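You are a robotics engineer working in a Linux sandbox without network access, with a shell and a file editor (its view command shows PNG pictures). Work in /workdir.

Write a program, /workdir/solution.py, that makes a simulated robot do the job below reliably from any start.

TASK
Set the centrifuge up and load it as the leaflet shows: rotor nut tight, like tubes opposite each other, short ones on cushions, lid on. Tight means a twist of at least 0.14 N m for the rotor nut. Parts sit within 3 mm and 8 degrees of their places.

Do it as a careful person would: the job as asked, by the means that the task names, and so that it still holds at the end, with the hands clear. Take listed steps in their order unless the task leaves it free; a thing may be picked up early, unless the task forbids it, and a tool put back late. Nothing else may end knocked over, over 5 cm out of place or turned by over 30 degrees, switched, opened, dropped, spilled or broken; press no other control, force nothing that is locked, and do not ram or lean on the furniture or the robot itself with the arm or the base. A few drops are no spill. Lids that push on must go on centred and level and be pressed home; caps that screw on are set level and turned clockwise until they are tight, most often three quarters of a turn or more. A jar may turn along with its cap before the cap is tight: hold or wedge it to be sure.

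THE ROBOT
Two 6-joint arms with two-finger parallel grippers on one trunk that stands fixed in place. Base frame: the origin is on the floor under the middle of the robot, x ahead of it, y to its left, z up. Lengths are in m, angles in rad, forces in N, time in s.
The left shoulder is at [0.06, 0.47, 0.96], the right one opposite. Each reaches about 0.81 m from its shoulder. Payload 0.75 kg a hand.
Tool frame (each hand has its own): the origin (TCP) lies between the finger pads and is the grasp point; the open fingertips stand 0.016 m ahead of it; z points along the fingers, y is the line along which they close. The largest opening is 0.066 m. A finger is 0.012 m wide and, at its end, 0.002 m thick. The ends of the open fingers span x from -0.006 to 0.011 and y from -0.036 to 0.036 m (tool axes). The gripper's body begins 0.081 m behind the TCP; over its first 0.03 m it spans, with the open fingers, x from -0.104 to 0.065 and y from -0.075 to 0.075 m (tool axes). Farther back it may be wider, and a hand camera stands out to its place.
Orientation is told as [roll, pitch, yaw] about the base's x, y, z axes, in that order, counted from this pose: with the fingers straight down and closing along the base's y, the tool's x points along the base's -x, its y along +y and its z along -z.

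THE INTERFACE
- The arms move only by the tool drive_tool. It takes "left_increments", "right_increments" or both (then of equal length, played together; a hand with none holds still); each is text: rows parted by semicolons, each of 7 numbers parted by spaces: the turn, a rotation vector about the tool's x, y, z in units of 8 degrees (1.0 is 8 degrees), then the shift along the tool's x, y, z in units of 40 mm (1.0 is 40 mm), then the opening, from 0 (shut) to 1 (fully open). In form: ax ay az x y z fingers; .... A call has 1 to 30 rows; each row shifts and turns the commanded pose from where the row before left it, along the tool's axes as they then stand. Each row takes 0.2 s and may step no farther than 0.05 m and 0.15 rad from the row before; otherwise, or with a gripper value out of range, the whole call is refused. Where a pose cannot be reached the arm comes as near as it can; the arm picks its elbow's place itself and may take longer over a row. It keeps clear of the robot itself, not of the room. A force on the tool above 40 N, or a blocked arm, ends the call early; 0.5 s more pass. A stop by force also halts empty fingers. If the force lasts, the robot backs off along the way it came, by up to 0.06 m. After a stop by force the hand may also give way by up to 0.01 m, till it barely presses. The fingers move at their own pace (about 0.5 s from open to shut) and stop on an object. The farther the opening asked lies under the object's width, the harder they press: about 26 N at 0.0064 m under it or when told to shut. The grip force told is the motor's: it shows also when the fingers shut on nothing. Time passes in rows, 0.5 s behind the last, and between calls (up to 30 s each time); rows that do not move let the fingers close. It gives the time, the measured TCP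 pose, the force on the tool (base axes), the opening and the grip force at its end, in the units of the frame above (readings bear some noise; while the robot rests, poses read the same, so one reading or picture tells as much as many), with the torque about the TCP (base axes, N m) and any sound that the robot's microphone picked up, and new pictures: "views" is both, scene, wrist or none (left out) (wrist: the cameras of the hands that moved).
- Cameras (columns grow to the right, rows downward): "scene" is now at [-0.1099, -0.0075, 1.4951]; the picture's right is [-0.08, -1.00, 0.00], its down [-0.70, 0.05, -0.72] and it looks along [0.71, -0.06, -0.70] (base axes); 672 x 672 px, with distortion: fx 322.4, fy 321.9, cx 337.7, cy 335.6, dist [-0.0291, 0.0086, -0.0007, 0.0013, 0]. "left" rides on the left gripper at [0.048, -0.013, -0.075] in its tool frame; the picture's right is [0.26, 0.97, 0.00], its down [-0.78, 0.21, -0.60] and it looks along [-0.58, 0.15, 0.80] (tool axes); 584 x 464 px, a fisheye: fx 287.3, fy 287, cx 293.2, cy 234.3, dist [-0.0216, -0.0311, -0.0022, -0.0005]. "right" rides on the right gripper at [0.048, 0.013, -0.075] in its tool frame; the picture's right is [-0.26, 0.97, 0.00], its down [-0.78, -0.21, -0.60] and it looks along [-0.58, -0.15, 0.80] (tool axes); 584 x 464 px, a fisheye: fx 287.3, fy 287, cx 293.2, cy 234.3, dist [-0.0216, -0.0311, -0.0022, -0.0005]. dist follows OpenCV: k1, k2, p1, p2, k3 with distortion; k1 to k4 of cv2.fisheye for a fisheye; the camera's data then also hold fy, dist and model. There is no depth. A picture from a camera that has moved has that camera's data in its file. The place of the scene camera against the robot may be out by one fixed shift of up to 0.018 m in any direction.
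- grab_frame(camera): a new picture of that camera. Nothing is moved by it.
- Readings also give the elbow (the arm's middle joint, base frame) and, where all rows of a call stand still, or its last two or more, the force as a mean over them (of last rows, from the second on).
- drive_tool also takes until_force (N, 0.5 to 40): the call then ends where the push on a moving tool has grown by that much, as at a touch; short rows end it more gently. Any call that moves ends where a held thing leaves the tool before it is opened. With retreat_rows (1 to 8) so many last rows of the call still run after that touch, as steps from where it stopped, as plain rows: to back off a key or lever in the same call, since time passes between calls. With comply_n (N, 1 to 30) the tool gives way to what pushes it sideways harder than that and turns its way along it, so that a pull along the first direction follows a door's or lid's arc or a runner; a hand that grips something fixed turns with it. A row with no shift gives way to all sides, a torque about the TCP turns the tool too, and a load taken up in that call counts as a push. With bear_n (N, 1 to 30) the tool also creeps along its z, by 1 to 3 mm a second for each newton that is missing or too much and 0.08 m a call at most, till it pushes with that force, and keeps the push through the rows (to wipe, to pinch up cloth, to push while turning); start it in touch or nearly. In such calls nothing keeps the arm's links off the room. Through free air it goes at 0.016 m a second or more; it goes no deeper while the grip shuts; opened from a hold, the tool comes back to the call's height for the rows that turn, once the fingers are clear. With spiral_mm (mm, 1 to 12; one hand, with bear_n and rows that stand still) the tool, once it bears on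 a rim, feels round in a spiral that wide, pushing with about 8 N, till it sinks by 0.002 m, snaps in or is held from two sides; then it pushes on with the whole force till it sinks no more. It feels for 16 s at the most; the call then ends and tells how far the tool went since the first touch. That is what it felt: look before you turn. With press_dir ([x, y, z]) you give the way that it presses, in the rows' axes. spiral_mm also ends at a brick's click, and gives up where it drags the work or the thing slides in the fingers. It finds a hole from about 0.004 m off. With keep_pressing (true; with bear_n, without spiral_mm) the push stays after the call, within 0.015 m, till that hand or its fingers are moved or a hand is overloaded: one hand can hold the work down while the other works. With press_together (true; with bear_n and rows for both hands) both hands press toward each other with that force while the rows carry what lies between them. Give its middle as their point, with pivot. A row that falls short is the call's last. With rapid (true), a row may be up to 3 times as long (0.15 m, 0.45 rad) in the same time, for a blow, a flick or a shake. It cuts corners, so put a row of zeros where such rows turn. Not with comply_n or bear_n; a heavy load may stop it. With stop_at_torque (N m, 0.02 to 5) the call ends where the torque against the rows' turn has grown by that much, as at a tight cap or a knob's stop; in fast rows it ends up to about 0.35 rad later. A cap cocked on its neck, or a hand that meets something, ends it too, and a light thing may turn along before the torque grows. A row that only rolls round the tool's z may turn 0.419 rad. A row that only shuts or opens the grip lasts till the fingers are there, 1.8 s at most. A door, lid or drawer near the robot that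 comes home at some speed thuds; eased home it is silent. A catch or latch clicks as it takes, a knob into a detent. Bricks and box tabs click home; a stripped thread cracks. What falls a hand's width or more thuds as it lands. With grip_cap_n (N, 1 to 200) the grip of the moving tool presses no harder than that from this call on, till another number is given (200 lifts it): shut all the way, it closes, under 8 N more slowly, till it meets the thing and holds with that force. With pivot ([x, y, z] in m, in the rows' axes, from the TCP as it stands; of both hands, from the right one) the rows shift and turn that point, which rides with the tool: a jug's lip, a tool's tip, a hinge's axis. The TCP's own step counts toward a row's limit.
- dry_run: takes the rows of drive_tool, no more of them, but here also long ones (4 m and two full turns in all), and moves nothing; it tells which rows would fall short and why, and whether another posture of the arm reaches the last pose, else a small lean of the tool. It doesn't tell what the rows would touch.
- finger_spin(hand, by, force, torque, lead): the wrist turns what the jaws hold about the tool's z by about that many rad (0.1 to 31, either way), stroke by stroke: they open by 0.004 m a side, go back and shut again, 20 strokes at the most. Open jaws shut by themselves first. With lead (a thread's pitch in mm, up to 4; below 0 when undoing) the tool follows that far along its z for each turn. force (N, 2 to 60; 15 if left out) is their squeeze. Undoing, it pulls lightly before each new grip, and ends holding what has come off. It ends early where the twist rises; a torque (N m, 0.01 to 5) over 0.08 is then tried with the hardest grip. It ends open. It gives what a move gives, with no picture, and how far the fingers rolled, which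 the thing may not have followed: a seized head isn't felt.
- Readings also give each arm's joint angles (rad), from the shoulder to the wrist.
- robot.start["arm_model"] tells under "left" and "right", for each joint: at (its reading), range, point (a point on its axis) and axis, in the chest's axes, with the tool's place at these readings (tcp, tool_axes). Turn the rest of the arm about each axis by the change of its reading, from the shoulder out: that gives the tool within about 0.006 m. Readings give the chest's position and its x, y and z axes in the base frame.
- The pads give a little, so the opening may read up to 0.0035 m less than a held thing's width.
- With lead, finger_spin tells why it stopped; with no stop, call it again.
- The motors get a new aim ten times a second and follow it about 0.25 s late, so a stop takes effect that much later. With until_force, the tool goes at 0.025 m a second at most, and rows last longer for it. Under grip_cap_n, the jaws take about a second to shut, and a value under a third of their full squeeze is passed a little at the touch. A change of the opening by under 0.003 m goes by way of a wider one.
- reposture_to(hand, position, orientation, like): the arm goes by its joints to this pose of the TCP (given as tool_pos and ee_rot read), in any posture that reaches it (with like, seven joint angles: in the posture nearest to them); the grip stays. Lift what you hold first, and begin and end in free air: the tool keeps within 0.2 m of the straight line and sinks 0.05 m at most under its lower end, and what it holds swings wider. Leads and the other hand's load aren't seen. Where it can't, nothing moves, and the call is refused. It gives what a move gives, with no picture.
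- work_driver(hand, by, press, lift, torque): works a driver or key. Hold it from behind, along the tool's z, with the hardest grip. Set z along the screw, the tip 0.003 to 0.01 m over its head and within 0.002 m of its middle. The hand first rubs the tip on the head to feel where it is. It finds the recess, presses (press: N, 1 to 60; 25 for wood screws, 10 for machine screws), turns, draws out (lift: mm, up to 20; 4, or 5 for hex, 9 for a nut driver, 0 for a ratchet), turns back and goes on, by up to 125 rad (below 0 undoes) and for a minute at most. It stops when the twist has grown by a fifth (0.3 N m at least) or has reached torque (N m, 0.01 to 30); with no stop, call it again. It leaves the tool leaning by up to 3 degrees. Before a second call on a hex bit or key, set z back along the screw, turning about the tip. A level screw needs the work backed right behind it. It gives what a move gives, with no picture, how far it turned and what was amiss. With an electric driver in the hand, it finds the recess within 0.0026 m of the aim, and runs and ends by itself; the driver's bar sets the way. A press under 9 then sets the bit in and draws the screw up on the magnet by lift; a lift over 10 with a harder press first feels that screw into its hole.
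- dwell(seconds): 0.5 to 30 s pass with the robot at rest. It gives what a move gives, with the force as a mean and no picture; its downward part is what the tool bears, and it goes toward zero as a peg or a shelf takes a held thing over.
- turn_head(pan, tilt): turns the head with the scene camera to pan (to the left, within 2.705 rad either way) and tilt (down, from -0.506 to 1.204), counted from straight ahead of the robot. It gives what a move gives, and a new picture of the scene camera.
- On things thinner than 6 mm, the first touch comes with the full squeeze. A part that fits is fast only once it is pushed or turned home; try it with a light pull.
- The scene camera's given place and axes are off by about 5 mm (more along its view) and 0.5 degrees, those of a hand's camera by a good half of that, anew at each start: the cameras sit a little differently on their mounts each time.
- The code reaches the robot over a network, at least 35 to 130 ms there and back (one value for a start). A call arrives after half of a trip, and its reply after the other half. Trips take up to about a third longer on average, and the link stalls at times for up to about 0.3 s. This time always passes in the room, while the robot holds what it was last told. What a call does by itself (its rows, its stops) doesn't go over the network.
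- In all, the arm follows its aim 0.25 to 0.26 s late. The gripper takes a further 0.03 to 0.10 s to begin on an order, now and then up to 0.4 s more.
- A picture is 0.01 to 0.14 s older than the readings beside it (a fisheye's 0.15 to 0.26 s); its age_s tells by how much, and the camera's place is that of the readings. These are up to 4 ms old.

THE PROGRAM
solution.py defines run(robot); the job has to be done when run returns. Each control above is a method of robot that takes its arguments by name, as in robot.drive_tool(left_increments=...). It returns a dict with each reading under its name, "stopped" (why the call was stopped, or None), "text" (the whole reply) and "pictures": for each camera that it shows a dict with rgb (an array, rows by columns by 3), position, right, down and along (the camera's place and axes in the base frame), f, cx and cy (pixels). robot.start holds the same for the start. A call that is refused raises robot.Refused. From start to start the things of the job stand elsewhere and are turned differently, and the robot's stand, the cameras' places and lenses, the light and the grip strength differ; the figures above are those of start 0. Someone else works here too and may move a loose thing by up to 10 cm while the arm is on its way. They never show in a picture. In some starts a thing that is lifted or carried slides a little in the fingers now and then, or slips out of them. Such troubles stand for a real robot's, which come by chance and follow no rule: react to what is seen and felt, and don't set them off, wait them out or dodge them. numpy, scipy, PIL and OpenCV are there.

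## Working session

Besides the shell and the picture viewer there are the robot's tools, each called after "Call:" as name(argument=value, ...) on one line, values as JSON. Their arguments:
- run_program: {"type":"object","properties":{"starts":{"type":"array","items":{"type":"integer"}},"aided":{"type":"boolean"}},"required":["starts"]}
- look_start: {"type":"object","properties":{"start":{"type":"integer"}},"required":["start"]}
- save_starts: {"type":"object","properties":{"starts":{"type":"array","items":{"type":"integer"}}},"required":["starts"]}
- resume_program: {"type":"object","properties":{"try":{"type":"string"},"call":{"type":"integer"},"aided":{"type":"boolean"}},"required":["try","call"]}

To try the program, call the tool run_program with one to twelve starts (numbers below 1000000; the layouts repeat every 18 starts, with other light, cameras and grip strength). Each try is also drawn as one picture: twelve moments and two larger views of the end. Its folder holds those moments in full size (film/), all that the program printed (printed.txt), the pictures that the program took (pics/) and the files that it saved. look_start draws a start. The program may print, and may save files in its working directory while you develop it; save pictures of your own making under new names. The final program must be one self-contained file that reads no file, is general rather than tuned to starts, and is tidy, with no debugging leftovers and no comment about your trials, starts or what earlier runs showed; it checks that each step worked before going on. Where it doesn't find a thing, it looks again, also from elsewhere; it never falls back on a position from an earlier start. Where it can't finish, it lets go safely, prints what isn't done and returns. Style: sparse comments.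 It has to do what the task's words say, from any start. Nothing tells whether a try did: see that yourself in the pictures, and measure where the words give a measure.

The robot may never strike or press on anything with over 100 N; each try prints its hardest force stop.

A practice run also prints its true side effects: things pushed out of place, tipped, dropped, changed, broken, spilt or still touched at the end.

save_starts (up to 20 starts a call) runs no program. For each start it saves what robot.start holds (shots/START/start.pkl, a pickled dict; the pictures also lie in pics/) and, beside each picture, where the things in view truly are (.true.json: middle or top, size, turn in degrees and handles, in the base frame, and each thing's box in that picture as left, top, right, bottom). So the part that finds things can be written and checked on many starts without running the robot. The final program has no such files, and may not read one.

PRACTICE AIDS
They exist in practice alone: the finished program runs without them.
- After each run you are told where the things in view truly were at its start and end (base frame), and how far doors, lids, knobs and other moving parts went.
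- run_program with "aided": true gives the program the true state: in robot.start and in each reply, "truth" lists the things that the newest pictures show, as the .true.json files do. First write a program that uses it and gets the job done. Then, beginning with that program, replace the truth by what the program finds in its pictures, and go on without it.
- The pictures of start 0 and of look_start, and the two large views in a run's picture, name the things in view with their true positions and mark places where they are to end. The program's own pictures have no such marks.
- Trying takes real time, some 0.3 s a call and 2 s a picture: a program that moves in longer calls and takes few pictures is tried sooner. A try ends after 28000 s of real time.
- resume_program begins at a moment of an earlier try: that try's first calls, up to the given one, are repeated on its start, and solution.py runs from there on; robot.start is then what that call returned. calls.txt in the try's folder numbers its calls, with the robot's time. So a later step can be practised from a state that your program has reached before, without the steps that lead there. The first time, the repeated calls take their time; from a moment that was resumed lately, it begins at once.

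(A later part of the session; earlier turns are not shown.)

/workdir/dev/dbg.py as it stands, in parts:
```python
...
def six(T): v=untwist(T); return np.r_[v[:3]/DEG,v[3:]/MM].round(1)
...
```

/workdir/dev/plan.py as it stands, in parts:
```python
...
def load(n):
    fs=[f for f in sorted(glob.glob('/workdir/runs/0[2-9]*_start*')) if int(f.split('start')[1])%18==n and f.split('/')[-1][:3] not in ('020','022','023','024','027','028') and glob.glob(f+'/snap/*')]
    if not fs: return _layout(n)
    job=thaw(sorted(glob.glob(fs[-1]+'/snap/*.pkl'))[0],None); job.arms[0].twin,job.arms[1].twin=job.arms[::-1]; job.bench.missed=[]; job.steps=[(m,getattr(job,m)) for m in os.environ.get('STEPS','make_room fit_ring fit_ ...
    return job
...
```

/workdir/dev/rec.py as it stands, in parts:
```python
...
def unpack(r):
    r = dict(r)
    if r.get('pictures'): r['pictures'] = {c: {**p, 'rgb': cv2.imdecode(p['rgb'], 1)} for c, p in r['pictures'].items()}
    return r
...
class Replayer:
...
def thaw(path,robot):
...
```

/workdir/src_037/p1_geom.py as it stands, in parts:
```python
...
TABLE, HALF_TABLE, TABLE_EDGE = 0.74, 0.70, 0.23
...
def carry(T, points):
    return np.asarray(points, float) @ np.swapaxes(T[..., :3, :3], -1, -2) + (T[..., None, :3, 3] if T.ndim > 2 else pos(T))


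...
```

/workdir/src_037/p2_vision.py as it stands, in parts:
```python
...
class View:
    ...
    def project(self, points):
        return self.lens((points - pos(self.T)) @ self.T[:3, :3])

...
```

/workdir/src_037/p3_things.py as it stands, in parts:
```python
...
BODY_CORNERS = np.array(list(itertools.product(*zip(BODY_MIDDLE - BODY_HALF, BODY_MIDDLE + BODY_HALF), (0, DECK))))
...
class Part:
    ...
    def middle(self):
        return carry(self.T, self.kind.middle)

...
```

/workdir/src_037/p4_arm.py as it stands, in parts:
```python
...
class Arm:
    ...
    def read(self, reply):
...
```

```bash
cd /workdir; cat src/p8_job.py; cat dev/smoke2.py; cat dev/plan.py
```

```text
# ---------------------------------------------------------------- picking and placing

def gripped(kind, hold):
    """A part's pose in the hand once the pads have squared it between them."""
    point, direction = carry(hold, [0, 0, kind.grip_height]) * [1, 0, 1], unit(axis(hold) * [1, 0, 1])
    T = twist([*np.cross(axis(hold), direction), 0, 0, 0]) @ hold
    return move(point - carry(T, [0, 0, kind.grip_height])) @ T


class Handler(Station):
    def miss(self, part, grip, why):
        self.bench.forget(part)
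        self.planner.failed.append(grip)
        raise Trouble(why % part.kind.name)

    def approach(self, arm, part, seat):
        """Brings the open hand over a part, and looks at it from there."""
        bench, kind = self.bench, part.kind
        arm.fix, self.watcher = np.eye(4), None if self.watcher is arm else self.watcher
        T = self.planner.grip(arm, part, seat)[1]
        for inertia in (0.15, 0.6, 3):
            self.planner.failed.append(T)
            self.travel(arm, arm.joints(standoff(T)), kind.opening)
            self.planner.failed.pop()
            view, before = arm.look(), part.T
            self.notice(view, part)
            view = bench.unhidden(view, part)
            matched = bench.refine([view], part, 8 * MM)
            show('far', view, part.outline, part.T)  #D
            note('far', kind.name, arm.side, '%.2f' % matched, '%.2f' % likeness(view, kind, part.T)[0], len(view.outline(kind.outline, part.T)), six(part.T), ((pos(part.T) - pos(before)) / MM).round(1))  #D
            if matched < 0.35:
                part.T = before
                self.miss(part, T, 'the %s is not where it was')
            cost, T = self.planner.grip(arm, part, seat, inertia)
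            note('  grip', round(cost, 1), six(inv(T) @ part.T), arm.joints(T).round(2))  #D
            if cost > HOPELESS:
                break
            if norm(untwist(inv(T) @ arm.pose())[:3]) < 0.6:
                return view, T
        raise Trouble('no grip was found on the %s' % kind.name)

    def pick(self, arm, part, seat):
        bench, kind = self.bench, part.kind
        far, T = self.approach(arm, part, seat)
        arm.glide(move(0, 0, 0.065) @ T, move(0, 0, 0.028) @ T)
        near, before = bench.unhidden(arm.look(), part), part.T
        bench.refine([far, near], part, 0)
        part.T, matched = fit([near], part.outline, part.T, spread(0.5 * (kind not in TUBES), [3, 3, 0.5]), move(part.middle()), (3, 2, 2))
        show('near', near, part.outline, part.T)  #D
        note('  near %.2f' % matched, len(near.outline(kind.outline, part.T)), ((pos(part.T) - pos(before)) / MM).round(1), six(part.T))  #D
        shift = carry(part.T, [0, 0, kind.grip_height]) - carry(before, [0, 0, kind.grip_height])
        if matched < 0.3 or norm(shift) > 0.03:
            self.miss(part, T, 'the %s is not where it was')
        T = move(shift) @ T
        arm.settle(T, spread(1.5, [0.7, 1, 1]))
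        arm.jaws(0)
        note('  shut %.1f' % (arm.opening / MM), six(inv(arm.pose() @ move(PAD)) @ T @ move(PAD)))  #D
        if abs(arm.opening - 2 * kind.grip_radius) > 4 * MM:
            self.miss(part, T, 'the fingers missed the %s')
        arm.held, arm.hold, arm.source = part, gripped(kind, inv(arm.pose()) @ part.T), pos(part.T)
        self.lift(arm, 0.03 * UP if part.lying() else (0.06 if bench.aboard(part) else 0.03) * axis(part.T))

    def find_held(self, arm, views, seat):
        """The pose of the held part in pictures, also where it has slid or swung in the fingers."""
        part = arm.held
        shape, about, sigma = seat.showing(seat.offset(part)[2]), arm.pose() @ move(PAD), spread([1.5, 4, 1.5], [2, 1, 2])
        if part.kind.lies:
            T, lean = part.T, steps(0.05, 0.0125)
            for twists in (grid(0, steps(0.3, 0.025), 0, steps(7 * MM, MM), 0, steps(9 * MM, 1.5 * MM)),
                           grid(lean, 0, lean, 0, steps(MM, 0.5 * MM), 0),
                           grid(0, steps(0.15, 0.0125), 0, steps(3 * MM, 0.5 * MM), 0, steps(4 * MM, MM))):
                T = search(views, shape, T, twists, about, 1.2 * sigma)
            T, matched = fit(views, shape, T, 1.2 * sigma, about, (3, 2, 2, 2), part.T)
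        else:
            T = search(views, shape, part.T, grid(0, 0, steps(0.3, 0.03), 0, 0, 0)) if part.kind is ROTOR else part.T
            T, matched = fit(views, shape, T, sigma, about, (8, 6, 4, 3, 2, 2))
            if matched < 0.75:
                slid = search(views, shape, T, grid(0, steps(0.35, 0.05), 0, steps(0.008, 0.002), 0, steps(0.01, 0.002)), about)
                slid, better = fit(views, shape, slid, sigma, about)
                note('  slid %.2f %.2f' % (matched, better), six(inv(about) @ slid @ inv(T) @ about))  #D
                T = slid if better > matched + 0.08 else T
        for v in views: show('held', v, shape, T)  #D
        note('  held %.2f' % matched, [len(v.outline(shape, T)) for v in views], six(inv(about) @ T @ inv(part.T) @ about), 'to seat', six(inv(seat.pose()) @ T))  #D
        return T

    def measure(self, arm, seat, earlier=None):
        """Finds the held part against its seat. An earlier picture shows the same hold before another background."""
        part, own = arm.held, arm.look()
        views = [own] if isinstance(seat, Stopover) else self.sight(arm, own)
        if not views:
            return False
        arm.correct(np.eye(4))
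        if earlier:
            earlier.T = own.T
        if earlier or not part.kind.lies:
            part.T = self.find_held(arm, (views if own in views else [own]) + ([earlier] if earlier else []), seat)
            arm.hold = inv(arm.pose()) @ part.T
        if own not in views:
            shape = seat.showing(seat.offset(part)[2])
            T, matched = fit(views, shape, part.T, spread(0.5, [3, 3, 2]), move(part.middle()), (8, 6, 4, 3, 2, 2))
            for v in views: show('held', v, shape, T)  #D
            note('  watched %.2f' % matched, [len(v.outline(shape, T)) for v in views], six(inv(part.T) @ T), 'to seat', six(inv(seat.pose()) @ T))  #D
            arm.correct(T @ inv(part.T))
        if seat.host.kind is SLEEVE:
            clear, host = [view.without(part.hulls()) for view in views], seat.host
            T, matched = fit(clear, collar_outline, host.T, spread(0, [0.7, 0.7, 0.3]), spans=(4, 3, 2, 2))
            note('  host %.2f' % matched, six(inv(host.T) @ T))  #D
            show('host', clear[0], collar_outline, T)  #D
            host.T = T if matched > 0.55 else host.T
        return True

    def coax(self, arm, seat, spin):
        """Lifts, shifts and twists a part that has caught on a rim. Returns whether it came free."""
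        caught = seat.offset(arm.held)[2]
        entered = caught < seat.sunk - 2.8 * MM and seat.sunk
        for k in range(6 if entered else 3):
            aside = (1.0 if entered else 1.5) * (1 + 0.1 * k) * MM * np.array([np.cos(2.4 * k), np.sin(2.4 * k)])
            hand = spin @ rz((-1) ** k * 0.17) @ inv(arm.hold)
            arm.nudge(seat.pose() @ move(*aside, caught + (2.5 if entered else 4) * MM) @ hand, 0)
            note('    up', (seat.offset(arm.held) / MM).round(1), (aside / MM).round(1))  #D
            stopped = arm.nudge(seat.pose() @ move(*aside, caught - (5 if entered else 3.5) * MM) @ hand, 0)
            note('   coax', seat.kind.name[:3], k, 'V1', '%.1f' % ((caught - seat.rims[-1]) / MM), (seat.offset(arm.held) / MM - [0, 0, caught / MM]).round(1), (aside / MM).round(1), arm.force)  #D
            if stopped or seat.offset(arm.held)[2] < caught - 2.2 * MM:
                return not stopped
        return False

    def lower(self, arm, seat, spin):
        """Feeds the held part down its seat's axis in even steps. Returns whether it went all the way."""
        owed, free, patience, unloaded = 0.0, arm.bias, 2, arm.force[2]
        for _ in range(50):
            *off, height = seat.offset(arm.held)
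            note('   lower', six(inv(seat.pose() @ spin) @ arm.held.T)[:2], (seat.offset(arm.held) / MM).round(1), arm.force, round(owed / MM))  #D
            free = arm.bias if owed < MM else free
            at_rim = height > seat.enough and any(-8 * MM < height - rim < 1.5 * MM for rim in seat.rims)
            landing = isinstance(seat, Stopover) and height < 3 * MM
            unloaded = unloaded if landing else arm.force[2]
            if height < seat.release + MM or landing and (owed > 1.5 * MM or arm.force[2] > unloaded + 4):
                break
            if owed > (3.2 if at_rim else 6) * MM:
                arm.bias, owed, patience = free, 0.0, patience - 1
                if at_rim and patience >= 0 and self.coax(arm, seat, spin):
                    continue
                break
            to_rim = min((height - rim for rim in seat.rims if height > rim), default=None)
            if to_rim is None:
                step, off = 10 * MM if height < seat.rims[-1] - 6 * MM else 5 * MM, 0.5 * np.array(off)
            else:
                step, off = 5 * MM if to_rim < 4.5 * MM else (to_rim - 2.5 * MM) / np.ceil((to_rim - 2.5 * MM) / 0.007), (0, 0)
            step = min(3.5 * MM if landing else step, height - seat.release + MM)
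            if arm.nudge(seat.pose() @ move(*off, height - step) @ spin @ inv(arm.hold)):
                break
            owed = max(0, owed + 0.7 * step - height + seat.offset(arm.held)[2])
        arm.bias = free
        return seat.offset(arm.held)[2] < seat.release + MM

    def poise(self, arm, seat):
        """Holds the part over its seat, measured. Returns its turn about the seat's axis."""
        for _ in range(3):
            cost, spin = self.planner.spin(arm, seat)
            if cost > HOPELESS:
                break
            ready, home = (seat.pose(height) @ spin @ inv(arm.hold) for height in (seat.rims[0] + 0.022, seat.release))
            above = move(0, 0, max(0.02, CARRY_HEIGHT - carry(ready @ arm.hold, np.vstack(seat.kind.hulls))[:, 2].min())) @ ready
            note('place', seat.kind.name, round(cost, 1), arm.joints(ready).round(2))  #D
            if not isinstance(seat, Stopover):
                self.watch(arm.twin, arm.joints(np.array([above, ready, home])))
            self.travel(arm, arm.joints(above))
            earlier = arm.look() if seat.kind.lies else None
            arm.glide(ready)
            found = self.measure(arm, seat, earlier)
            if found and axis(arm.held.T) @ axis(seat.pose()) > np.cos(10 * DEG):
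                return spin
            self.lift(arm)
            if not found:
                self.relocate(arm.twin, self.bench.machine.T)
        raise Trouble('the %s could not be held over its place' % seat.kind.name)

    def insert(self, arm, seat):
        for attempt in range(5):  #R for _ in range(5):
            spin = self.poise(arm, seat)
            if not (self.lower(arm, seat, spin) and seat.kind.lies or isinstance(seat, Stopover)):
                arm.slacken()
                self.measure(arm, seat)
            x, y, height = seat.offset(arm.held)
            if height < seat.enough and (np.hypot(x, y) < 4.5 * MM or isinstance(seat, Stopover)):
                return spin
            note('blocked', attempt)  #D
            self.lift(arm, max(seat.rims[0] + 0.012 - height, 0.008) * axis(seat.pose()))
        raise Trouble('the %s would not go in' % seat.kind.name)

    def turn_back(self, arm, seat, spin):
        """Steers the rotor by a part that is in it, if it has turned away."""
        bench, height = self.bench, seat.offset(arm.held)[2]
        if seat.sunk and seat.kind is not CUSHION and abs(bench.rotor_turn() - ROTOR_TURN) > 3 * DEG:
            note('turn back %.1f' % (bench.rotor_turn() / DEG))  #D
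            for _ in range(2):
                bench.turn_rotor(np.clip(ROTOR_TURN - bench.rotor_turn(), -3 * DEG, 3 * DEG))
                arm.nudge(seat.pose(height) @ spin @ inv(arm.hold))

    def place(self, arm, seat):
        part, fell = arm.held, False
        try:
            self.turn_back(arm, seat, self.insert(arm, seat))
        except Trouble as trouble:
            fell = arm.dropped() and seat.catches(part)
            if not fell:
                raise
            print(trouble)
            note('TROUBLE (over its seat)', trouble, seat.offset(part) / MM)  #D
        arm.slacken()
        part.T, arm.held = seat.pose(), None
        arm.jaws(2 * seat.kind.grip_radius + seat.gape)
        self.lift(arm, 0.02 * axis(seat.pose()))
        if not isinstance(seat, Stopover):
            self.inspect(arm, seat, part, fell)
            part.seated, seat.part = True, part

    def inspect(self, arm, seat, part, fell=False):
        """Makes sure that a part has stayed in its seat, or has fallen into it."""
        views, shape, kind = self.sight(arm), seat.showing(0), seat.kind
        part.T = seat.pose()
        if not views and (kind is CUSHION or not fell):
            return
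        if kind is CUSHION:
            collar = views[0].project(carry(seat.host.T, hoop(0.0098, SLEEVE.length, 36, ANY)[:, :3]))
            note('  collar %.2f' % views[0].at(views[0].mask(None), collar).mean())  #D
            show('after', views[0], collar_outline, seat.host.T)  #D
            if views[0].at(views[0].mask(None), collar).mean() > 0.2:
                part.T = seat.pose(seat.enough)
                raise Trouble('the cushion has not gone down its sleeve')
            return
        turns, heights = steps(0.52 * (fell and kind is ROTOR), 0.04), np.arange(-0.004, seat.enough + (0.03 if fell else 0.01), 0.002)
        T = search(views, shape, part.T, grid(0, 0, turns, 0, 0, heights))
        T, matched = fit(views, shape, T, spread(1, 1), move(part.middle()))
        x, y, z = carry(inv(part.T) @ T, [0, 0, kind.length]) - [0, 0, kind.length]
        for v in views: show('after', v, shape, T)  #D
        note('  after %.2f' % matched, [len(v.outline(shape, T)) for v in views], six(inv(seat.pose()) @ T), np.array([x, y, z]) / MM)  #D
        if matched < (0.45 if fell else 0.3):
            self.bench.forget(part)
            raise Trouble('the %s is not in its place' % kind.name)
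        part.T = move(carry(T, [0, 0, kind.length]) - carry(part.T, [0, 0, kind.length])) @ part.T
        if np.hypot(x, y) > 4.5 * MM or z > (2.2 if kind is LID else 4) * MM or abs(heading(inv(part.T) @ T)) > 10 * DEG:
            part.T = T
            raise Trouble('the %s does not sit right' % kind.name)

    def lay_down(self, arm, point):
        """Lets the held part go just over a free place, however it hangs in the fingers."""
        part, (turn, tilt) = arm.held, np.array(list(itertools.product(TURNS, steps(0.6, 0.3)))).T
        R = aim(turn, tilt)
        low = carry(R, np.vstack([carry(arm.hold, np.vstack(part.kind.hulls)), hand_points(arm.side, STROKE)]))[..., 2].min(1)
        middle = carry(R @ arm.hold, [[0, 0, part.kind.length / 2]])[:, 0]
        T = move(point - middle * [1, 1, 0] + (2 * MM - low)[:, None] * UP) @ R
        handy = axis(R @ arm.hold) @ unit((SHOULDER[arm.side] - point) * [1, 1, 0])
        T = T[self.planner.cost(arm, [T], arm.opening + GAPE, [part], 100 * (middle[:, 2] - low) - 2 * handy).argmin()]
        self.travel(arm, arm.joints(move(0, 0, 0.14) @ T))
        arm.glide(move(0, 0, 0.015) @ T)
        arm.settle(T, spread(3, 1.5), 0.006)
        arm.held = None
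        self.bench.forget(part)
        arm.jaws(arm.opening + 2 * GAPE)
        self.lift(arm)

    def recover(self):
        """Gets the hands up and empty after something has gone wrong."""
        for arm in self.arms:
            if arm.dropped():
                self.bench.forget(arm.held)
                arm.held = None
            if not arm.held and arm.pose()[2, 3] < CARRY_HEIGHT:
                arm.jaws(arm.opening + GAPE)
                self.lift(arm)
        for arm in (a for a in self.arms if a.held):
            self.lift(arm)
            arm.correct(inv(arm.fix))
            places = self.planner.stopovers(arm.held, False) or [Stopover(arm.held.kind, arm.source)]
            place = min(places, key=lambda place: min(self.planner.spin(arm, place)[0], HOPELESS) + norm(pos(place.pose()) - SHOULDER[arm.side]))
            try:
                self.place(arm, place)
            except Trouble:
                if not arm.held or arm.dropped():
                    raise
                self.lay_down(arm, pos(place.pose()))

    def bring(self, arm, part, seat):
        self.pick(arm, part, seat)
        if isinstance(seat, Bed):
            self.lay_down(arm, pos(seat.pose()))
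        else:
            self.place(arm, seat)
        snapshot(self)  #D

    def persist(self, step, done, tries):
        """Repeats a step till a goal is reached, setting things right after each mishap."""
        mishap = None
        for _ in range(tries):
            try:
                self.recover()
                mishap = None
                if done():
                    return
                step()
            except (Trouble, self.robot.Refused, ValueError) as trouble:
                print(trouble)
                note('TROUBLE', trouble if isinstance(trouble, Trouble) else __import__('traceback').format_exc())  #D
                mishap = trouble
        if mishap or not done():
            raise mishap or Trouble('too many tries')

    def clear_away(self, in_the_way, deck=False):
        """Moves the parts that meet a test to handier places, and first what hinders that."""
        def left():
            for kind in kinds:
                self.hunt(kind)
            return [part for part in self.bench.parts if not part.seated and in_the_way(part)]

        def step():
            options = [self.planner.relay(self.arms, part, deck=deck) for part in left()]
            if min(options, key=first)[0] > EASY + 3:
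                options += [(cost + 3, *rest) for cost, *rest in (self.planner.clearing(self.arms, part) for part in left())]
            note('options', 'clear', [(round(o[0], 1), o[1] and o[1].side[0], o[2].kind.name, o[3] and pos(o[3].pose()).round(3).tolist()) for o in options])  #D
            self.bring(*self.planner.choose(options))

        kinds = [part.kind for part in self.bench.parts if not part.seated and in_the_way(part)]
        self.persist(step, lambda: not left(), 3 * len(kinds) + 4)
# perfect kinematics, stale pictures: only to shake out Python errors
exec(open('/workdir/dev/ld.py').read())
import tempfile; os.chdir(tempfile.mkdtemp())
class Fake(Replayer):
    def __init__(s,folder,n):
        super().__init__(folder,n); s.last=[r for _,_,r in s.log[:n+1] if 'left_tool_pos' in r][-1].copy(); s.last.pop('pictures',None)
        s.q={k:np.delete(s.last[k+'_joint angles'],2) for k in SHOULDER}; s.cmd=dict(s.q); s.job=None
        s.shots=[(c,p) for _,_,r in s.log[max(0,n-60):] for c,p in (r.get('pictures') or {}).items()]
    def reply(s):
        s.n+=1; r=dict(s.last,stopped=None,text='')
        for a in s.job.arms:
            k=a.side; q=s.q[k]; T=forward(k,q)@ry(np.pi)
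            r.update({k+'_tool_pos':pos(T),k+'_ee_rot':Rotation.from_matrix(T[:3,:3]).as_euler('xyz'),k+'_joint angles':np.insert(q,2,0),k+'_opening':max(a.grip*STROKE,2*s.want.grip_radius-0.002 if s.want else 0)})
        return r
    def setq(s,k,c):
        s.cmd[k]=c; a=[a for a in s.job.arms if a.side==k][0]; s.q[k]=c-SAG*gravity(k,c)-a.taut*PLAY
    def drive_tool(s,**kw):
        k='left' if 'left_increments' in kw else 'right'; a=[a for a in s.job.arms if a.side==k][0]
        s.setq(k,a.order); return s.reply()
    def reposture_to(s,hand,like,**kw): s.setq(hand,np.delete(like,2)); return s.reply()
    def grab_frame(s,camera):
        s.n+=1; ps=[p for c,p in s.shots if c==camera]
        if camera=='scene': ps=[r['pictures']['scene'] for _,_,r in s.log if 'scene' in (r.get('pictures') or {})]; return unpack({'pictures':{camera:ps[-1]}})
        a=[a for a in s.job.arms if a.side==camera][0]; C=forward(camera,s.q[camera])@a.told_mount
        p=dict(min(ps,key=lambda p:norm(np.array(p['position'])-pos(C))+0.1*norm(np.array(p['right'])-C[:3,0])),position=pos(C),right=C[:3,0],down=C[:3,1],along=C[:3,2])
        return unpack({'pictures':{camera:p}})
run_,snap=sys.argv[1],int(sys.argv[2])
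r=Fake('/workdir/runs/'+run_,snap); LOG['robot']=r; job=r.job=thaw('/workdir/runs/%s/snap/%04d.pkl'%(run_,snap),r); r.want=None
snapshot=lambda *a:0
oldpick=Handler.pick
def pick(self,arm,part,seat): r.want=part.kind; return oldpick(self,arm,part,seat)
Handler.pick=pick
oldfit=fit
def fit(views,shape,T,*a,**k): oldfit(views,shape,T,*a,**k); return T,0.9
olds=search
def search(views,shape,T,tw,*a,**k): olds(views,shape,T,tw[:3],*a,**k); return T
Station.notice=lambda *a:0

b=job.bench; arm=job.arms[0]
if sys.argv[3]=='tray':
    home=level(b.trays[0]); b.parts=[p for p in b.parts if p.middle()[1]<0]
    b.trays[0]=home@move(0.128,0,0)@rz(-0.3)@move(-0.128,0,0); job.square_up(arm,0,home,1); print(six(b.trays[0]))
elif sys.argv[3]=='loaded':
    on=note
    def note(*a):
        if a[0]=='   in': on('apart',job.planner.apart(job.arms[0],job.arms[0].q,job.arms[1],job.arms[1].q))
        if a[0] not in ('   push',): on(*a)
    job.slide(np.array([-0.04,0,0])); job.put_back()
elif sys.argv[3]=='room': job.make_room()
else:
    oldlower=Handler.lower
    def lower(self,arm,seat,spin):
        r.want=None; arm.nudge(arm.pose())
    Handler.lower=lower; job.fit_rotor(); print(job.rotor.seated)
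# planner-only walk through the job, from the survey snapshots of earlier runs
exec(open('/workdir/dev/ld.py').read()); exec(open('/workdir/dev/lay.py').read())
out=[]
def note(*a):
    if a[0]=='slide': out.append('slide%s%.1f%s'%(a[1][0],a[2],a[3:] if V else ''))
    if a[0]=='room' and a[1]: out.append(str(a[1:]))
    if a[0]=='pairs' and V: out.append(str(a[1].round(1).tolist()))
    if a[0]=='TROUBLE':
        out.append('!!'+str(a[1]))
        if sum(o.startswith('!!') for o in out)>4: print(' '.join(out)); sys.exit()
V=os.environ.get('V')
snapshot=lambda *a:0
class Stop(BaseException): pass
def bring(s,a,p,seat):
    c,T=s.planner.grip(a,p,seat); q=a.joints(T); a.held,a.hold=p,inv(T)@p.T
    e=a.joints(seat.pose(max(seat.release,0))@s.planner.spin(a,seat)[1]@inv(a.hold))[2] if not isinstance(seat,Bed) else 9; a.held=None
    tilt=np.degrees(np.arctan2(-axis(a.hold)[0],-axis(a.hold)[2]))
    if V or c>3.5 or e<0.7 or isinstance(seat,Stopover) or p.kind is CUSHION: out.append('%s:%s%.1f/%.0f/e%.2f,%.2f%s'%(p.kind.name[:3],a.side[0],c,tilt,q[2],e,'>%s'%pos(seat.pose())[:2].round(2) if isinstance(seat,Stopover) else ''))
    p.T=seat.pose()
    if not isinstance(seat,Stopover): p.seated=True; seat.part=p
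oslide=Job.slide
def slide(s,by):
    n=[0]
    def travel(*a):
        n[0]+=1
        if n[0]==2: raise Stop
    s.travel=travel
    try: oslide(s,by)
    except Stop: pass
    s.bench.machine.T=move(by*0.98)@s.bench.machine.T
def hunt(s,k):
    while sum(p.kind is k for p in s.bench.parts)<k.count:
        out.append('(added %s)'%k.name); s.bench.parts.append(Part(k,s.planner.stopovers(Part(k,move(0,0,0)),False)[0].pose()))
def fasten(s,nut,rotor): nut.T=rotor.T@move(0,0,HUB_TOP)
Job.bring,Job.slide,Job.hunt,Job.fasten,Job.press,Job.inspect,Job.recover=bring,slide,hunt,fasten,lambda *a:0,lambda *a:0,lambda *a:0
def load(n):
    fs=[f for f in sorted(glob.glob('/workdir/runs/0[2-9]*_start*')) if int(f.split('start')[1])%18==n and f.split('/')[-1][:3] not in ('020','022','023','024','027','028') and glob.glob(f+'/snap/*')]
    if not fs: return _layout(n)
    job=thaw(sorted(glob.glob(fs[-1]+'/snap/*.pkl'))[0],None); job.arms[0].twin,job.arms[1].twin=job.arms[::-1]; job.bench.missed=[]; job.steps=[(m,getattr(job,m)) for m in os.environ.get('STEPS','make_room fit_ring fit_rotor fit_nut fit_sleeves fit_cushions fit_tubes fit_lid').split()]
    return job
for n in map(int,sys.argv[1:]):
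    t0=time.time(); job=load(n); job.robot=type('R',(),{'Refused':KeyError}); del out[:]
    for a in job.arms: a.q=job.home(a)
    try: job.work()
    except (Trouble,Missing) as t: out.append('FAIL %s'%t)
    print('L%d'%n,' '.join(out).replace("'",''),'%.0fs'%(time.time()-t0),flush=True)
```

```bash
cd /workdir; grep -n "room\|slide\|push\|relocate\|machine\|STOP" runs/037_start72/log.txt | cut -c1-260 | head -80; ls runs/037_start72/snap | head -50; ls runs | tail -40
```

```text
31: 58  200 machine [  0.    0.  173.9 449.8 -47.8 740. ] [array([-0.1,  0.5,  1.2]), array([ 0.1, -0.5, -0.7])]
33: 58  200 room [] 414 0,0:0.0 -> [0. 0. 0.]
87:115  346 relocate 1.0 [ 0.2  0.1  0.   0.3  1.  -0.5]
841:817 2178 room ['yell'] 413 0,0:53.8 -100,0:34.7 -20,28:36.4 -38,28:37.1 -55,28:37.8 -70,28:34.9 -85,28:35.2 -100,28:35.9 -> [-100.    0.    0.]
842:817 2179 slide left 8.9 [126.2 -72.9 -11.9 384.7  11.9 834.3] [0.74 0.9  1.03 0.61 1.37 2.66]
843:817 2180 slide right 8.7 [-134.1  -55.6    6.   370.7  -89.2  834.3] [0.66 0.61 1.59 0.77 1.   2.63]
846:824 2228    push -1 [ 1. -0. -0.] [-2.9  2.3  4.7]
847:825 2235    push 0 [2. 1. 2.] [4.4 6.3 0.1]
848:826 2240    push 1 [-3.  0.  1.] [ 9.8 -7.  -0.2]
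849:827 2246    push 2 [-0. -0.  4.] [7.3 4.2 0.5]
850:828 2251    push 3 [-5. -0.  3.] [ 9.  -7.2 -0.8]
851:829 2256    push 3 [-1. -1.  5.] [20.8 13.6 -5.3]
852:830 2261    push 3 [-5.  0.  3.] [15.7 -8.4  7.2]
853:831 2267    push 5 [-2. -0.  5.] [16.5  6.7 11.5]
854:832 2275    push 10 [-12.   0.   4.] [ 7.5 -6.   0.2]
855:833 2281    push 12 [-10.  -1.   6.] [19.2 11.1 -2.4]
856:834 2288    push 13 [-15.   1.   6.] [15.  -5.7  3.6]
857:835 2295    push 17 [-15.  -2.   8.] [16.8  4.   2.7]
858:836 2300    push 18 [-20.   2.   6.] [13.9 -5.4  0.3]
859:837 2306    push 20 [-18.  -2.   8.] [22.2  4.   6.8]
860:838 2314    push 25 [-27.   1.   7.] [ 8.7 -3.3  1.4]
861:839 2321    push 28 [-26.  -3.   9.] [19.5  2.2  1.1]
862:840 2328    push 31 [-33.   1.   8.] [14.3 -3.   2.1]
863:841 2336    push 35 [-33.  -2.   9.] [20.2 -0.7  3.1]
864:842 2344    push 39 [-41.   0.   8.] [12.1 -2.3  4.2]
865:843 2350    push 43 [-41.  -1.   9.] [17.8 -1.8  4.4]
866:844 2358    push 48 [-50.  -0.   8.] [11.  -2.5  2.2]
867:845 2366    push 52 [-50.  -1.   9.] [18.3 -4.3  5.9]
868:846 2374    push 57 [-59.  -1.   8.] [12.7 -1.1  3.3]
869:847 2383    push 61 [-59.   0.  10.] [18.7 -2.9  5.4]
870:848 2392    push 67 [-69.  -1.   8.] [12.  -1.   5.4]
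871:849 2402    push 76 [-74.   2.   8.] [13.6  0.6 -0.6]
872:850 2409    push 83 [-85.  -4.   7.] [11.4 -2.5  3.7]
873:851 2418    push 91 [-90.   6.   6.] [11.   4.8  1.8]
874:852 2425    push 103 [-105.   -4.    5.] [ 5.4 -5.4 -0.1]
875:853 2432    push 114 [-111.    3.    1.] [2.2 2.2 0.2]
876:861 2471 relocate 1.0 [ -0.1   2.2   2.3 111.5  12.   -5.1]
897:886 2544 slide left 88.5 [ 16.6 125.9 -25.3 522.1  23.5 831.9] [ 0.84  0.77  1.48 -1.72  0.33  2.16]
899:886 2544 slide left 76.7 [ 17.2 130.8 -23.5 522.8  23.  832.5] [ 0.83  0.77  1.42 -1.17  0.33  1.62]
901:886 2544 slide left 49.1 [  0.  139.8 -63.  526.6  27.8 830.5] [ 0.65  0.78  1.46  1.61  0.37 -0.8 ]
903:886 2544 slide left 49.1 [  0.  139.8 -63.  526.6  27.8 830.5] [ 0.65  0.78  1.46  1.61  0.37 -0.8 ]
944:918 2607 room [] 302 0,0:0.0 -> [0. 0. 0.]
945:918 2607 slide left 76.9 [ 17.2 130.8 -23.5 522.8  23.  832.5] [ 0.84  0.76  1.44 -1.34  0.34  1.77]
947:918 2607 slide left 49.4 [  0.  139.8 -63.  526.6  27.8 830.5] [ 0.66  0.77  1.49  1.71  0.36 -0.93]
949:918 2607 slide left 48.3 [  0.  139.8 -63.  526.6  27.8 830.5] [ 0.66  0.77  1.49  1.71  0.36 -0.93]
951:918 2607 slide left 48.3 [  0.  139.8 -63.  526.6  27.8 830.5] [ 0.66  0.77  1.49  1.71  0.36 -0.93]
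955:918 2608 room [] 302 0,0:0.0 -> [0. 0. 0.]
956:918 2609 slide left 76.9 [ 17.2 130.8 -23.5 522.8  23.  832.5] [ 0.84  0.76  1.44 -1.34  0.34  1.77]
958:918 2609 slide left 49.4 [  0.  139.8 -63.  526.6  27.8 830.5] [ 0.66  0.77  1.49  1.71  0.36 -0.93]
960:918 2609 slide left 48.3 [  0.  139.8 -63.  526.6  27.8 830.5] [ 0.66  0.77  1.49  1.71  0.36 -0.93]
962:918 2609 slide left 48.3 [  0.  139.8 -63.  526.6  27.8 830.5] [ 0.66  0.77  1.49  1.71  0.36 -0.93]
966:918 2610 room [] 302 0,0:0.0 -> [0. 0. 0.]
967:918 2610 slide left 76.9 [ 17.2 130.8 -23.5 522.8  23.  832.5] [ 0.84  0.76  1.44 -1.34  0.34  1.77]
969:918 2610 slide left 49.4 [  0.  139.8 -63.  526.6  27.8 830.5] [ 0.66  0.77  1.49  1.71  0.36 -0.93]
971:918 2610 slide left 48.3 [  0.  139.8 -63.  526.6  27.8 830.5] [ 0.66  0.77  1.49  1.71  0.36 -0.93]
973:918 2611 slide left 48.3 [  0.  139.8 -63.  526.6  27.8 830.5] [ 0.66  0.77  1.49  1.71  0.36 -0.93]
977:918 2612 room [] 302 0,0:0.0 -> [0. 0. 0.]
978:918 2612 slide left 76.9 [ 17.2 130.8 -23.5 522.8  23.  832.5] [ 0.84  0.76  1.44 -1.34  0.34  1.77]
980:918 2612 slide left 49.4 [  0.  139.8 -63.  526.6  27.8 830.5] [ 0.66  0.77  1.49  1.71  0.36 -0.93]
982:918 2612 slide left 48.3 [  0.  139.8 -63.  526.6  27.8 830.5] [ 0.66  0.77  1.49  1.71  0.36 -0.93]
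984:918 2612 slide left 48.3 [  0.  139.8 -63.  526.6  27.8 830.5] [ 0.66  0.77  1.49  1.71  0.36 -0.93]
988:918 2613 room [] 302 0,0:0.0 -> [0. 0. 0.]
989:918 2614 slide left 76.9 [ 17.2 130.8 -23.5 522.8  23.  832.5] [ 0.84  0.76  1.44 -1.34  0.34  1.77]
991:918 2614 slide left 49.4 [  0.  139.8 -63.  526.6  27.8 830.5] [ 0.66  0.77  1.49  1.71  0.36 -0.93]
993:918 2614 slide left 48.3 [  0.  139.8 -63.  526.6  27.8 830.5] [ 0.66  0.77  1.49  1.71  0.36 -0.93]
995:918 2614 slide left 48.3 [  0.  139.8 -63.  526.6  27.8 830.5] [ 0.66  0.77  1.49  1.71  0.36 -0.93]
999:918 2615 room [] 302 0,0:0.0 -> [0. 0. 0.]
1000:918 2615 slide left 76.9 [ 17.2 130.8 -23.5 522.8  23.  832.5] [ 0.84  0.76  1.44 -1.34  0.34  1.77]
1002:918 2615 slide left 49.4 [  0.  139.8 -63.  526.6  27.8 830.5] [ 0.66  0.77  1.49  1.71  0.36 -0.93]
1004:918 2615 slide left 48.3 [  0.  139.8 -63.  526.6  27.8 830.5] [ 0.66  0.77  1.49  1.71  0.36 -0.93]
1006:918 2615 slide left 48.3 [  0.  139.8 -63.  526.6  27.8 830.5] [ 0.66  0.77  1.49  1.71  0.36 -0.93]
1010:918 2616 room [] 302 0,0:0.0 -> [0. 0. 0.]
1011:918 2617 slide left 76.9 [ 17.2 130.8 -23.5 522.8  23.  832.5] [ 0.84  0.76  1.44 -1.34  0.34  1.77]
1013:918 2617 slide left 49.4 [  0.  139.8 -63.  526.6  27.8 830.5] [ 0.66  0.77  1.49  1.71  0.36 -0.93]
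1015:918 2617 slide left 48.3 [  0.  139.8 -63.  526.6  27.8 830.5] [ 0.66  0.77  1.49  1.71  0.36 -0.93]
1017:918 2617 slide left 48.3 [  0.  139.8 -63.  526.6  27.8 830.5] [ 0.66  0.77  1.49  1.71  0.36 -0.93]
1021:918 2618 room [] 302 0,0:0.0 -> [0. 0. 0.]
1022:918 2618 slide left 76.9 [ 17.2 130.8 -23.5 522.8  23.  832.5] [ 0.84  0.76  1.44 -1.34  0.34  1.77]
1024:918 2618 slide left 49.4 [  0.  139.8 -63.  526.6  27.8 830.5] [ 0.66  0.77  1.49  1.71  0.36 -0.93]
1026:918 2618 slide left 48.3 [  0.  139.8 -63.  526.6  27.8 830.5] [ 0.66  0.77  1.49  1.71  0.36 -0.93]
0058.pkl
0098.pkl
0145.pkl
0177.pkl
0295.pkl
0330.pkl
0367.pkl
0400.pkl
0437.pkl
0530.pkl
0566.pkl
0593.pkl
0638.pkl
0670.pkl
0721.pkl
0750.pkl
0807.pkl
0886.pkl
0918.pkl
034_start107
034_start74
034_start77
034_start81
034_start82
034_start84
034_start86
034_start87
034_start88
034_start98
035_start200
035_start201
035_start202
035_start203
035_start204
035_start205
035_start206
035_start207
035_start208
035_start209
035_start210
035_start211
036_start107
036_start207
036_start208
036_start74
036_start77
036_start79
036_start83
036_start85
037_start72
037_start73
037_start75
037_start76
037_start78
037_start80
037_start82
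037_start84
037_start86
037_start87
```

```bash
cd /workdir; cat > dev/lay2.py <<'E'
exec(open('/workdir/dev/ld.py').read())
for n in range(18):
    fs=[f for f in sorted(glob.glob('/workdir/runs/0[2-9]*_start*')) if int(f.split('start')[1])%18==n and glob.glob(f+'/snap/*')]
    if not fs: print(n,'none'); continue
    job=thaw(sorted(glob.glob(fs[-1]+'/snap/*.pkl'))[0],None); b=job.bench
    C=carry(b.machine.T,BODY_CORNERS)
    print(n,fs[-1][-12:],'M',six(b.machine.T)[2:5],'minx %.3f'%C[:,0].min(),'trays',[six(t)[2:5].round(0).tolist() for t in b.trays],'leaf',six(b.leaflet)[2:5].round(0), 'minpart %.3f'%min(p.middle()[0] for p in b.parts))
E
python3 dev/lay2.py; cat dev/ld.py; cat dev/lay.py | head -30
```

```text
0 /037_start72 M [173.9 449.8 -47.8] minx 0.318 trays [[-1.0, 496.0, 247.0], [-1.0, 473.0, -323.0]] leaf [  2. 762.  -2.] minpart 0.313
1 /037_start73 M [   3.1  452.5 -135.3] minx 0.276 trays [[-0.0, 439.0, 155.0], [-0.0, 436.0, -415.0]] leaf [  -0.  708. -208.] minpart 0.270
2 /036_start74 M [ -3.6 461.3  59.2] minx 0.284 trays [[1.0, 408.0, 356.0], [0.0, 426.0, -211.0]] leaf [  7. 728. 124.] minpart 0.267
3 /037_start75 M [  -0.7  461.2 -134.3] minx 0.290 trays [[-1.0, 440.0, 152.0], [-0.0, 426.0, -421.0]] leaf [   2.  727. -105.] minpart 0.346
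4 /037_start76 M [  3.6 439.4  69.7] minx 0.262 trays [[0.0, 434.0, 353.0], [1.0, 436.0, -212.0]] leaf [  7. 720. -40.] minpart 0.269
5 /036_start77 M [  2.9 449.4 -41.5] minx 0.274 trays [[0.0, 434.0, 259.0], [0.0, 426.0, -311.0]] leaf [ 12. 743.  24.] minpart 0.268
6 /037_start78 M [  0.5 426.2  74. ] minx 0.255 trays [[-0.0, 426.0, 359.0], [-4.0, 415.0, -200.0]] leaf [-12. 737.  95.] minpart 0.261
7 /036_start79 M [ -2.  441.8  12.9] minx 0.268 trays [[0.0, 432.0, 307.0], [0.0, 436.0, -261.0]] leaf [-15. 734.  32.] minpart 0.255
8 /037_start80 M [  2.5 451.6 -17.1] minx 0.277 trays [[-0.0, 440.0, 254.0], [2.0, 432.0, -296.0]] leaf [  11.  742. -149.] minpart 0.263
9 036_start207 M [   3.   433.2 -137.6] minx 0.257 trays [[0.0, 435.0, 160.0], [0.0, 440.0, -410.0]] leaf [  -8.  742. -134.] minpart 0.294
10 /037_start82 M [  1.6 443.8 -44.7] minx 0.270 trays [[0.0, 433.0, 259.0], [0.0, 432.0, -312.0]] leaf [-11. 739.  52.] minpart 0.319
11 /036_start83 M [ -0.2 468.9  56.6] minx 0.298 trays [[0.0, 429.0, 356.0], [0.0, 429.0, -214.0]] leaf [ 12. 738. 162.] minpart 0.258
12 /037_start84 M [  1.2 443.9 -47.5] minx 0.272 trays [[0.0, 403.0, 240.0], [3.0, 431.0, -317.0]] leaf [  17.  746. -114.] minpart 0.405
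13 /036_start85 M [ -1.5 463.  -56.4] minx 0.290 trays [[-0.0, 436.0, 252.0], [-0.0, 431.0, -318.0]] leaf [ -1. 758.  -7.] minpart 0.262
14 /037_start86 M [  5.8 446.6 -29.9] minx 0.265 trays [[2.0, 417.0, 252.0], [0.0, 434.0, -314.0]] leaf [  10.  755. -108.] minpart 0.269
15 /037_start87 M [  0.2 463.1 -27.6] minx 0.293 trays [[-0.0, 420.0, 247.0], [-4.0, 431.0, -303.0]] leaf [-10. 725.  24.] minpart 0.284
16 /034_start88 M [  0.  442.3 -28.5] minx 0.272 trays [[1.0, 431.0, 245.0], [0.0, 430.0, -320.0]] leaf [   9.  747. -126.] minpart 0.315
17 036_start107 M [ -5.4 441.   72.5] minx 0.260 trays [[0.0, 431.0, 356.0], [0.0, 435.0, -216.0]] leaf [  0. 727. 138.] minpart 0.257
import glob, os
for f in sorted(glob.glob('/workdir/'+os.environ.get('SRC','src')+'/p*.py'))+['/workdir/dev/dbg.py','/workdir/dev/rec.py']: exec(compile(open(f).read(),f,'exec'))
class Fake:
    def __init__(s,n): s.start=pickle.load(open(f'/workdir/shots/{n}/start.pkl','rb'))
def layout(n):
    job=Job(Fake(n)); b=job.bench; b.machine.T=true_machine(n)
    view=View(job.robot.start['pictures']['scene']); view=View(job.robot.start['pictures']['scene'],neutral(view,b.machine.T))
    T,m=fit([view],machine_outline,b.machine.T,spread([0,0,5],[20,20,0]),spans=(10,6,4,3,2,2)); view.T=b.machine.T@inv(T)@view.T
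    job.find_furniture(view)
    b.trays=[fit([view],tray_outline,t,spread([0,0,3],[10,10,0]),spans=(4,3,2))[0] for t in b.trays]
    lists=[json.load(open(f))['things'] for f in glob.glob(f'/workdir/shots/{n}/pics/*.true.json')]
    for k,T,t in all_true(lists):
        if t['tilt']>45: T=move(t['centre'])@rz(np.radians(t['yaw']))@ry(np.pi/2)@move(0,0,-k.length/2)
        if k is ROTOR: T=T@rz(90*DEG)
        b.parts.append(Part(k,T))
    if not b.all(LID):
        tray=max(b.trays,key=lambda t:norm(pos(t)-pos(b.all(ROTOR)[0].T))); b.parts.append(Part(LID,tray@move(-0.02,0,TRAY_FLOOR)))
    for k in (RING,NUT,GREEN_TUBE,CUSHION):
        if len(b.all(k))<k.count:
            f=b.find([view],k,0.15)
            for p in f[k.count-len(b.all(k))+len(f):]: b.parts.remove(p)
    for a in job.arms: a.q=job.home(a)
    return job
_layout=layout
def layout(n):
    f=glob.glob(f'/workdir/runs/021_start{n}/snap/*.pkl')
    if not f: return _layout(n)
    job=thaw(f[0],None); job.arms[0].twin,job.arms[1].twin=job.arms[::-1]; job.bench.missed=[]
    return job
```

```bash
cd /workdir; ls runs/037_start72/ runs/037_start72/film; ls shots | head -30; python3 - <<'E'
import json,glob
for f in sorted(glob.glob('/workdir/shots/0/pics/*.true.json'))[:1]:
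    d=json.load(open(f)); print(json.dumps(d)[:3000])
E
```

```text
runs/037_start72/:
calls.pkl
calls.txt
film
film.png
log.txt
pics
printed.txt
show
snap
solution.py

runs/037_start72/film:
00_0s.png
01_40s.png
02_96s.png
03_154s.png
04_219s.png
05_307s.png
06_477s.png
07_658s.png
08_811s.png
09_953s.png
10_1179s.png
11_1330s.png
0
1
10
11
12
13
14
15
16
17
2
3
4
5
6
7
8
9
{"time_s": 0.0, "things": [{"name": "centrifuge", "centre": [0.469, -0.041, 0.794], "size": [0.24, 0.29, 0.108], "yaw": 85.0, "tilt": 0, "foot_top_z": [0.74, 0.848], "box": [1, 159, 4, 167]}, {"name": "damper ring", "centre": [0.692, 0.284, 0.745], "size": [0.036, 0.036, 0.01], "yaw": 60.0, "tilt": 0, "foot_top_z": [0.74, 0.75]}, {"name": "rotor", "centre": [0.422, 0.291, 0.767], "size": [0.152, 0.171, 0.046], "yaw": 90.0, "tilt": 0, "foot_top_z": [0.744, 0.79], "box": [-1, 30, 100, 183]}, {"name": "tube sleeve", "centre": [0.723, 0.424, 0.773], "size": [0.024, 0.022, 0.066], "yaw": -112.0, "tilt": 0, "foot_top_z": [0.74, 0.806]}, {"name": "yellow-capped tube", "centre": [0.613, -0.255, 0.785], "size": [0.016, 0.016, 0.083], "yaw": -90.0, "tilt": 0, "foot_top_z": [0.744, 0.827]}, {"name": "tube sleeve", "centre": [0.709, 0.127, 0.773], "size": [0.024, 0.022, 0.066], "yaw": 128.0, "tilt": 0, "foot_top_z": [0.74, 0.806]}, {"name": "purple-capped tube", "centre": [0.613, -0.375, 0.785], "size": [0.016, 0.016, 0.083], "yaw": -90.0, "tilt": 0, "foot_top_z": [0.744, 0.827]}, {"name": "tube sleeve", "centre": [0.606, 0.42, 0.773], "size": [0.024, 0.022, 0.066], "yaw": 8.0, "tilt": 0, "foot_top_z": [0.74, 0.806]}, {"name": "tube cushion", "centre": [0.301, 0.335, 0.75], "size": [0.013, 0.013, 0.02], "yaw": 108.0, "tilt": 0, "foot_top_z": [0.74, 0.76], "box": [55, 29, 78, 54]}, {"name": "short green-capped tube",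 "centre": [0.72, -0.369, 0.771], "size": [0.016, 0.016, 0.063], "yaw": 11.0, "tilt": 0, "foot_top_z": [0.74, 0.803]}, {"name": "tube sleeve", "centre": [0.656, 0.154, 0.773], "size": [0.024, 0.022, 0.066], "yaw": -25.0, "tilt": 0, "foot_top_z": [0.74, 0.806]}, {"name": "yellow-capped tube", "centre": [0.613, -0.335, 0.785], "size": [0.016, 0.016, 0.083], "yaw": -90.0, "tilt": 0, "foot_top_z": [0.744, 0.827]}, {"name": "tube sleeve", "centre": [0.517, 0.152, 0.777], "size": [0.024, 0.022, 0.066], "yaw": 126.0, "tilt": 0, "foot_top_z": [0.744, 0.81], "box": [0, 151, 18, 174]}, {"name": "purple-capped tube", "centre": [0.613, -0.295, 0.785], "size": [0.016, 0.016, 0.083], "yaw": -90.0, "tilt": 0, "foot_top_z": [0.744, 0.827]}, {"name": "tube sleeve", "centre": [0.759, 0.324, 0.773], "size": [0.024, 0.022, 0.066], "yaw": 33.0, "tilt": 0, "foot_top_z": [0.74, 0.806], "box": [64, 258, 87, 290]}, {"name": "tube cushion", "centre": [0.405, 0.416, 0.75], "size": [0.013, 0.013, 0.02], "yaw": 53.0, "tilt": 0, "foot_top_z": [0.74, 0.76], "box": [83, 93, 100, 109]}]}
```

```bash
cd /workdir; cat > dev/edge.py <<'E'
exec(open('/workdir/dev/ld.py').read())
ims=[]
for run_ in sys.argv[1:]:
    job=thaw(sorted(glob.glob('/workdir/runs/%s/snap/*.pkl'%run_))[0],None); b=job.bench
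    r=Replayer('/workdir/runs/'+run_,0)
    p=[x['pictures']['scene'] for k,_,x in r.log[:20] if 'scene' in (x.get('pictures') or {})][-1]
    v=View(unpack({'pictures':{'scene':p}})['pictures']['scene']); v.T=job.scene_fix@v.T
    im=cv2.resize(np.ascontiguousarray(v.rgb.astype(np.uint8)),None,fx=1.5,fy=1.5)
    for x,c in ((0.23,(255,0,0)),(0.28,(0,255,0)),(0.30,(0,0,255))):
        for u in v.project(np.array([[x,y,TABLE] for y in np.arange(-0.7,0.7,0.03)])): cv2.circle(im,tuple((u*1.5).astype(int).tolist()),1,c,-1)
    ims.append(im[300:800])
cv2.imwrite('/workdir/v/a.png',np.vstack(ims)[...,::-1])
E
python3 dev/edge.py 037_start72 037_start75
```

```text
(no output)
```

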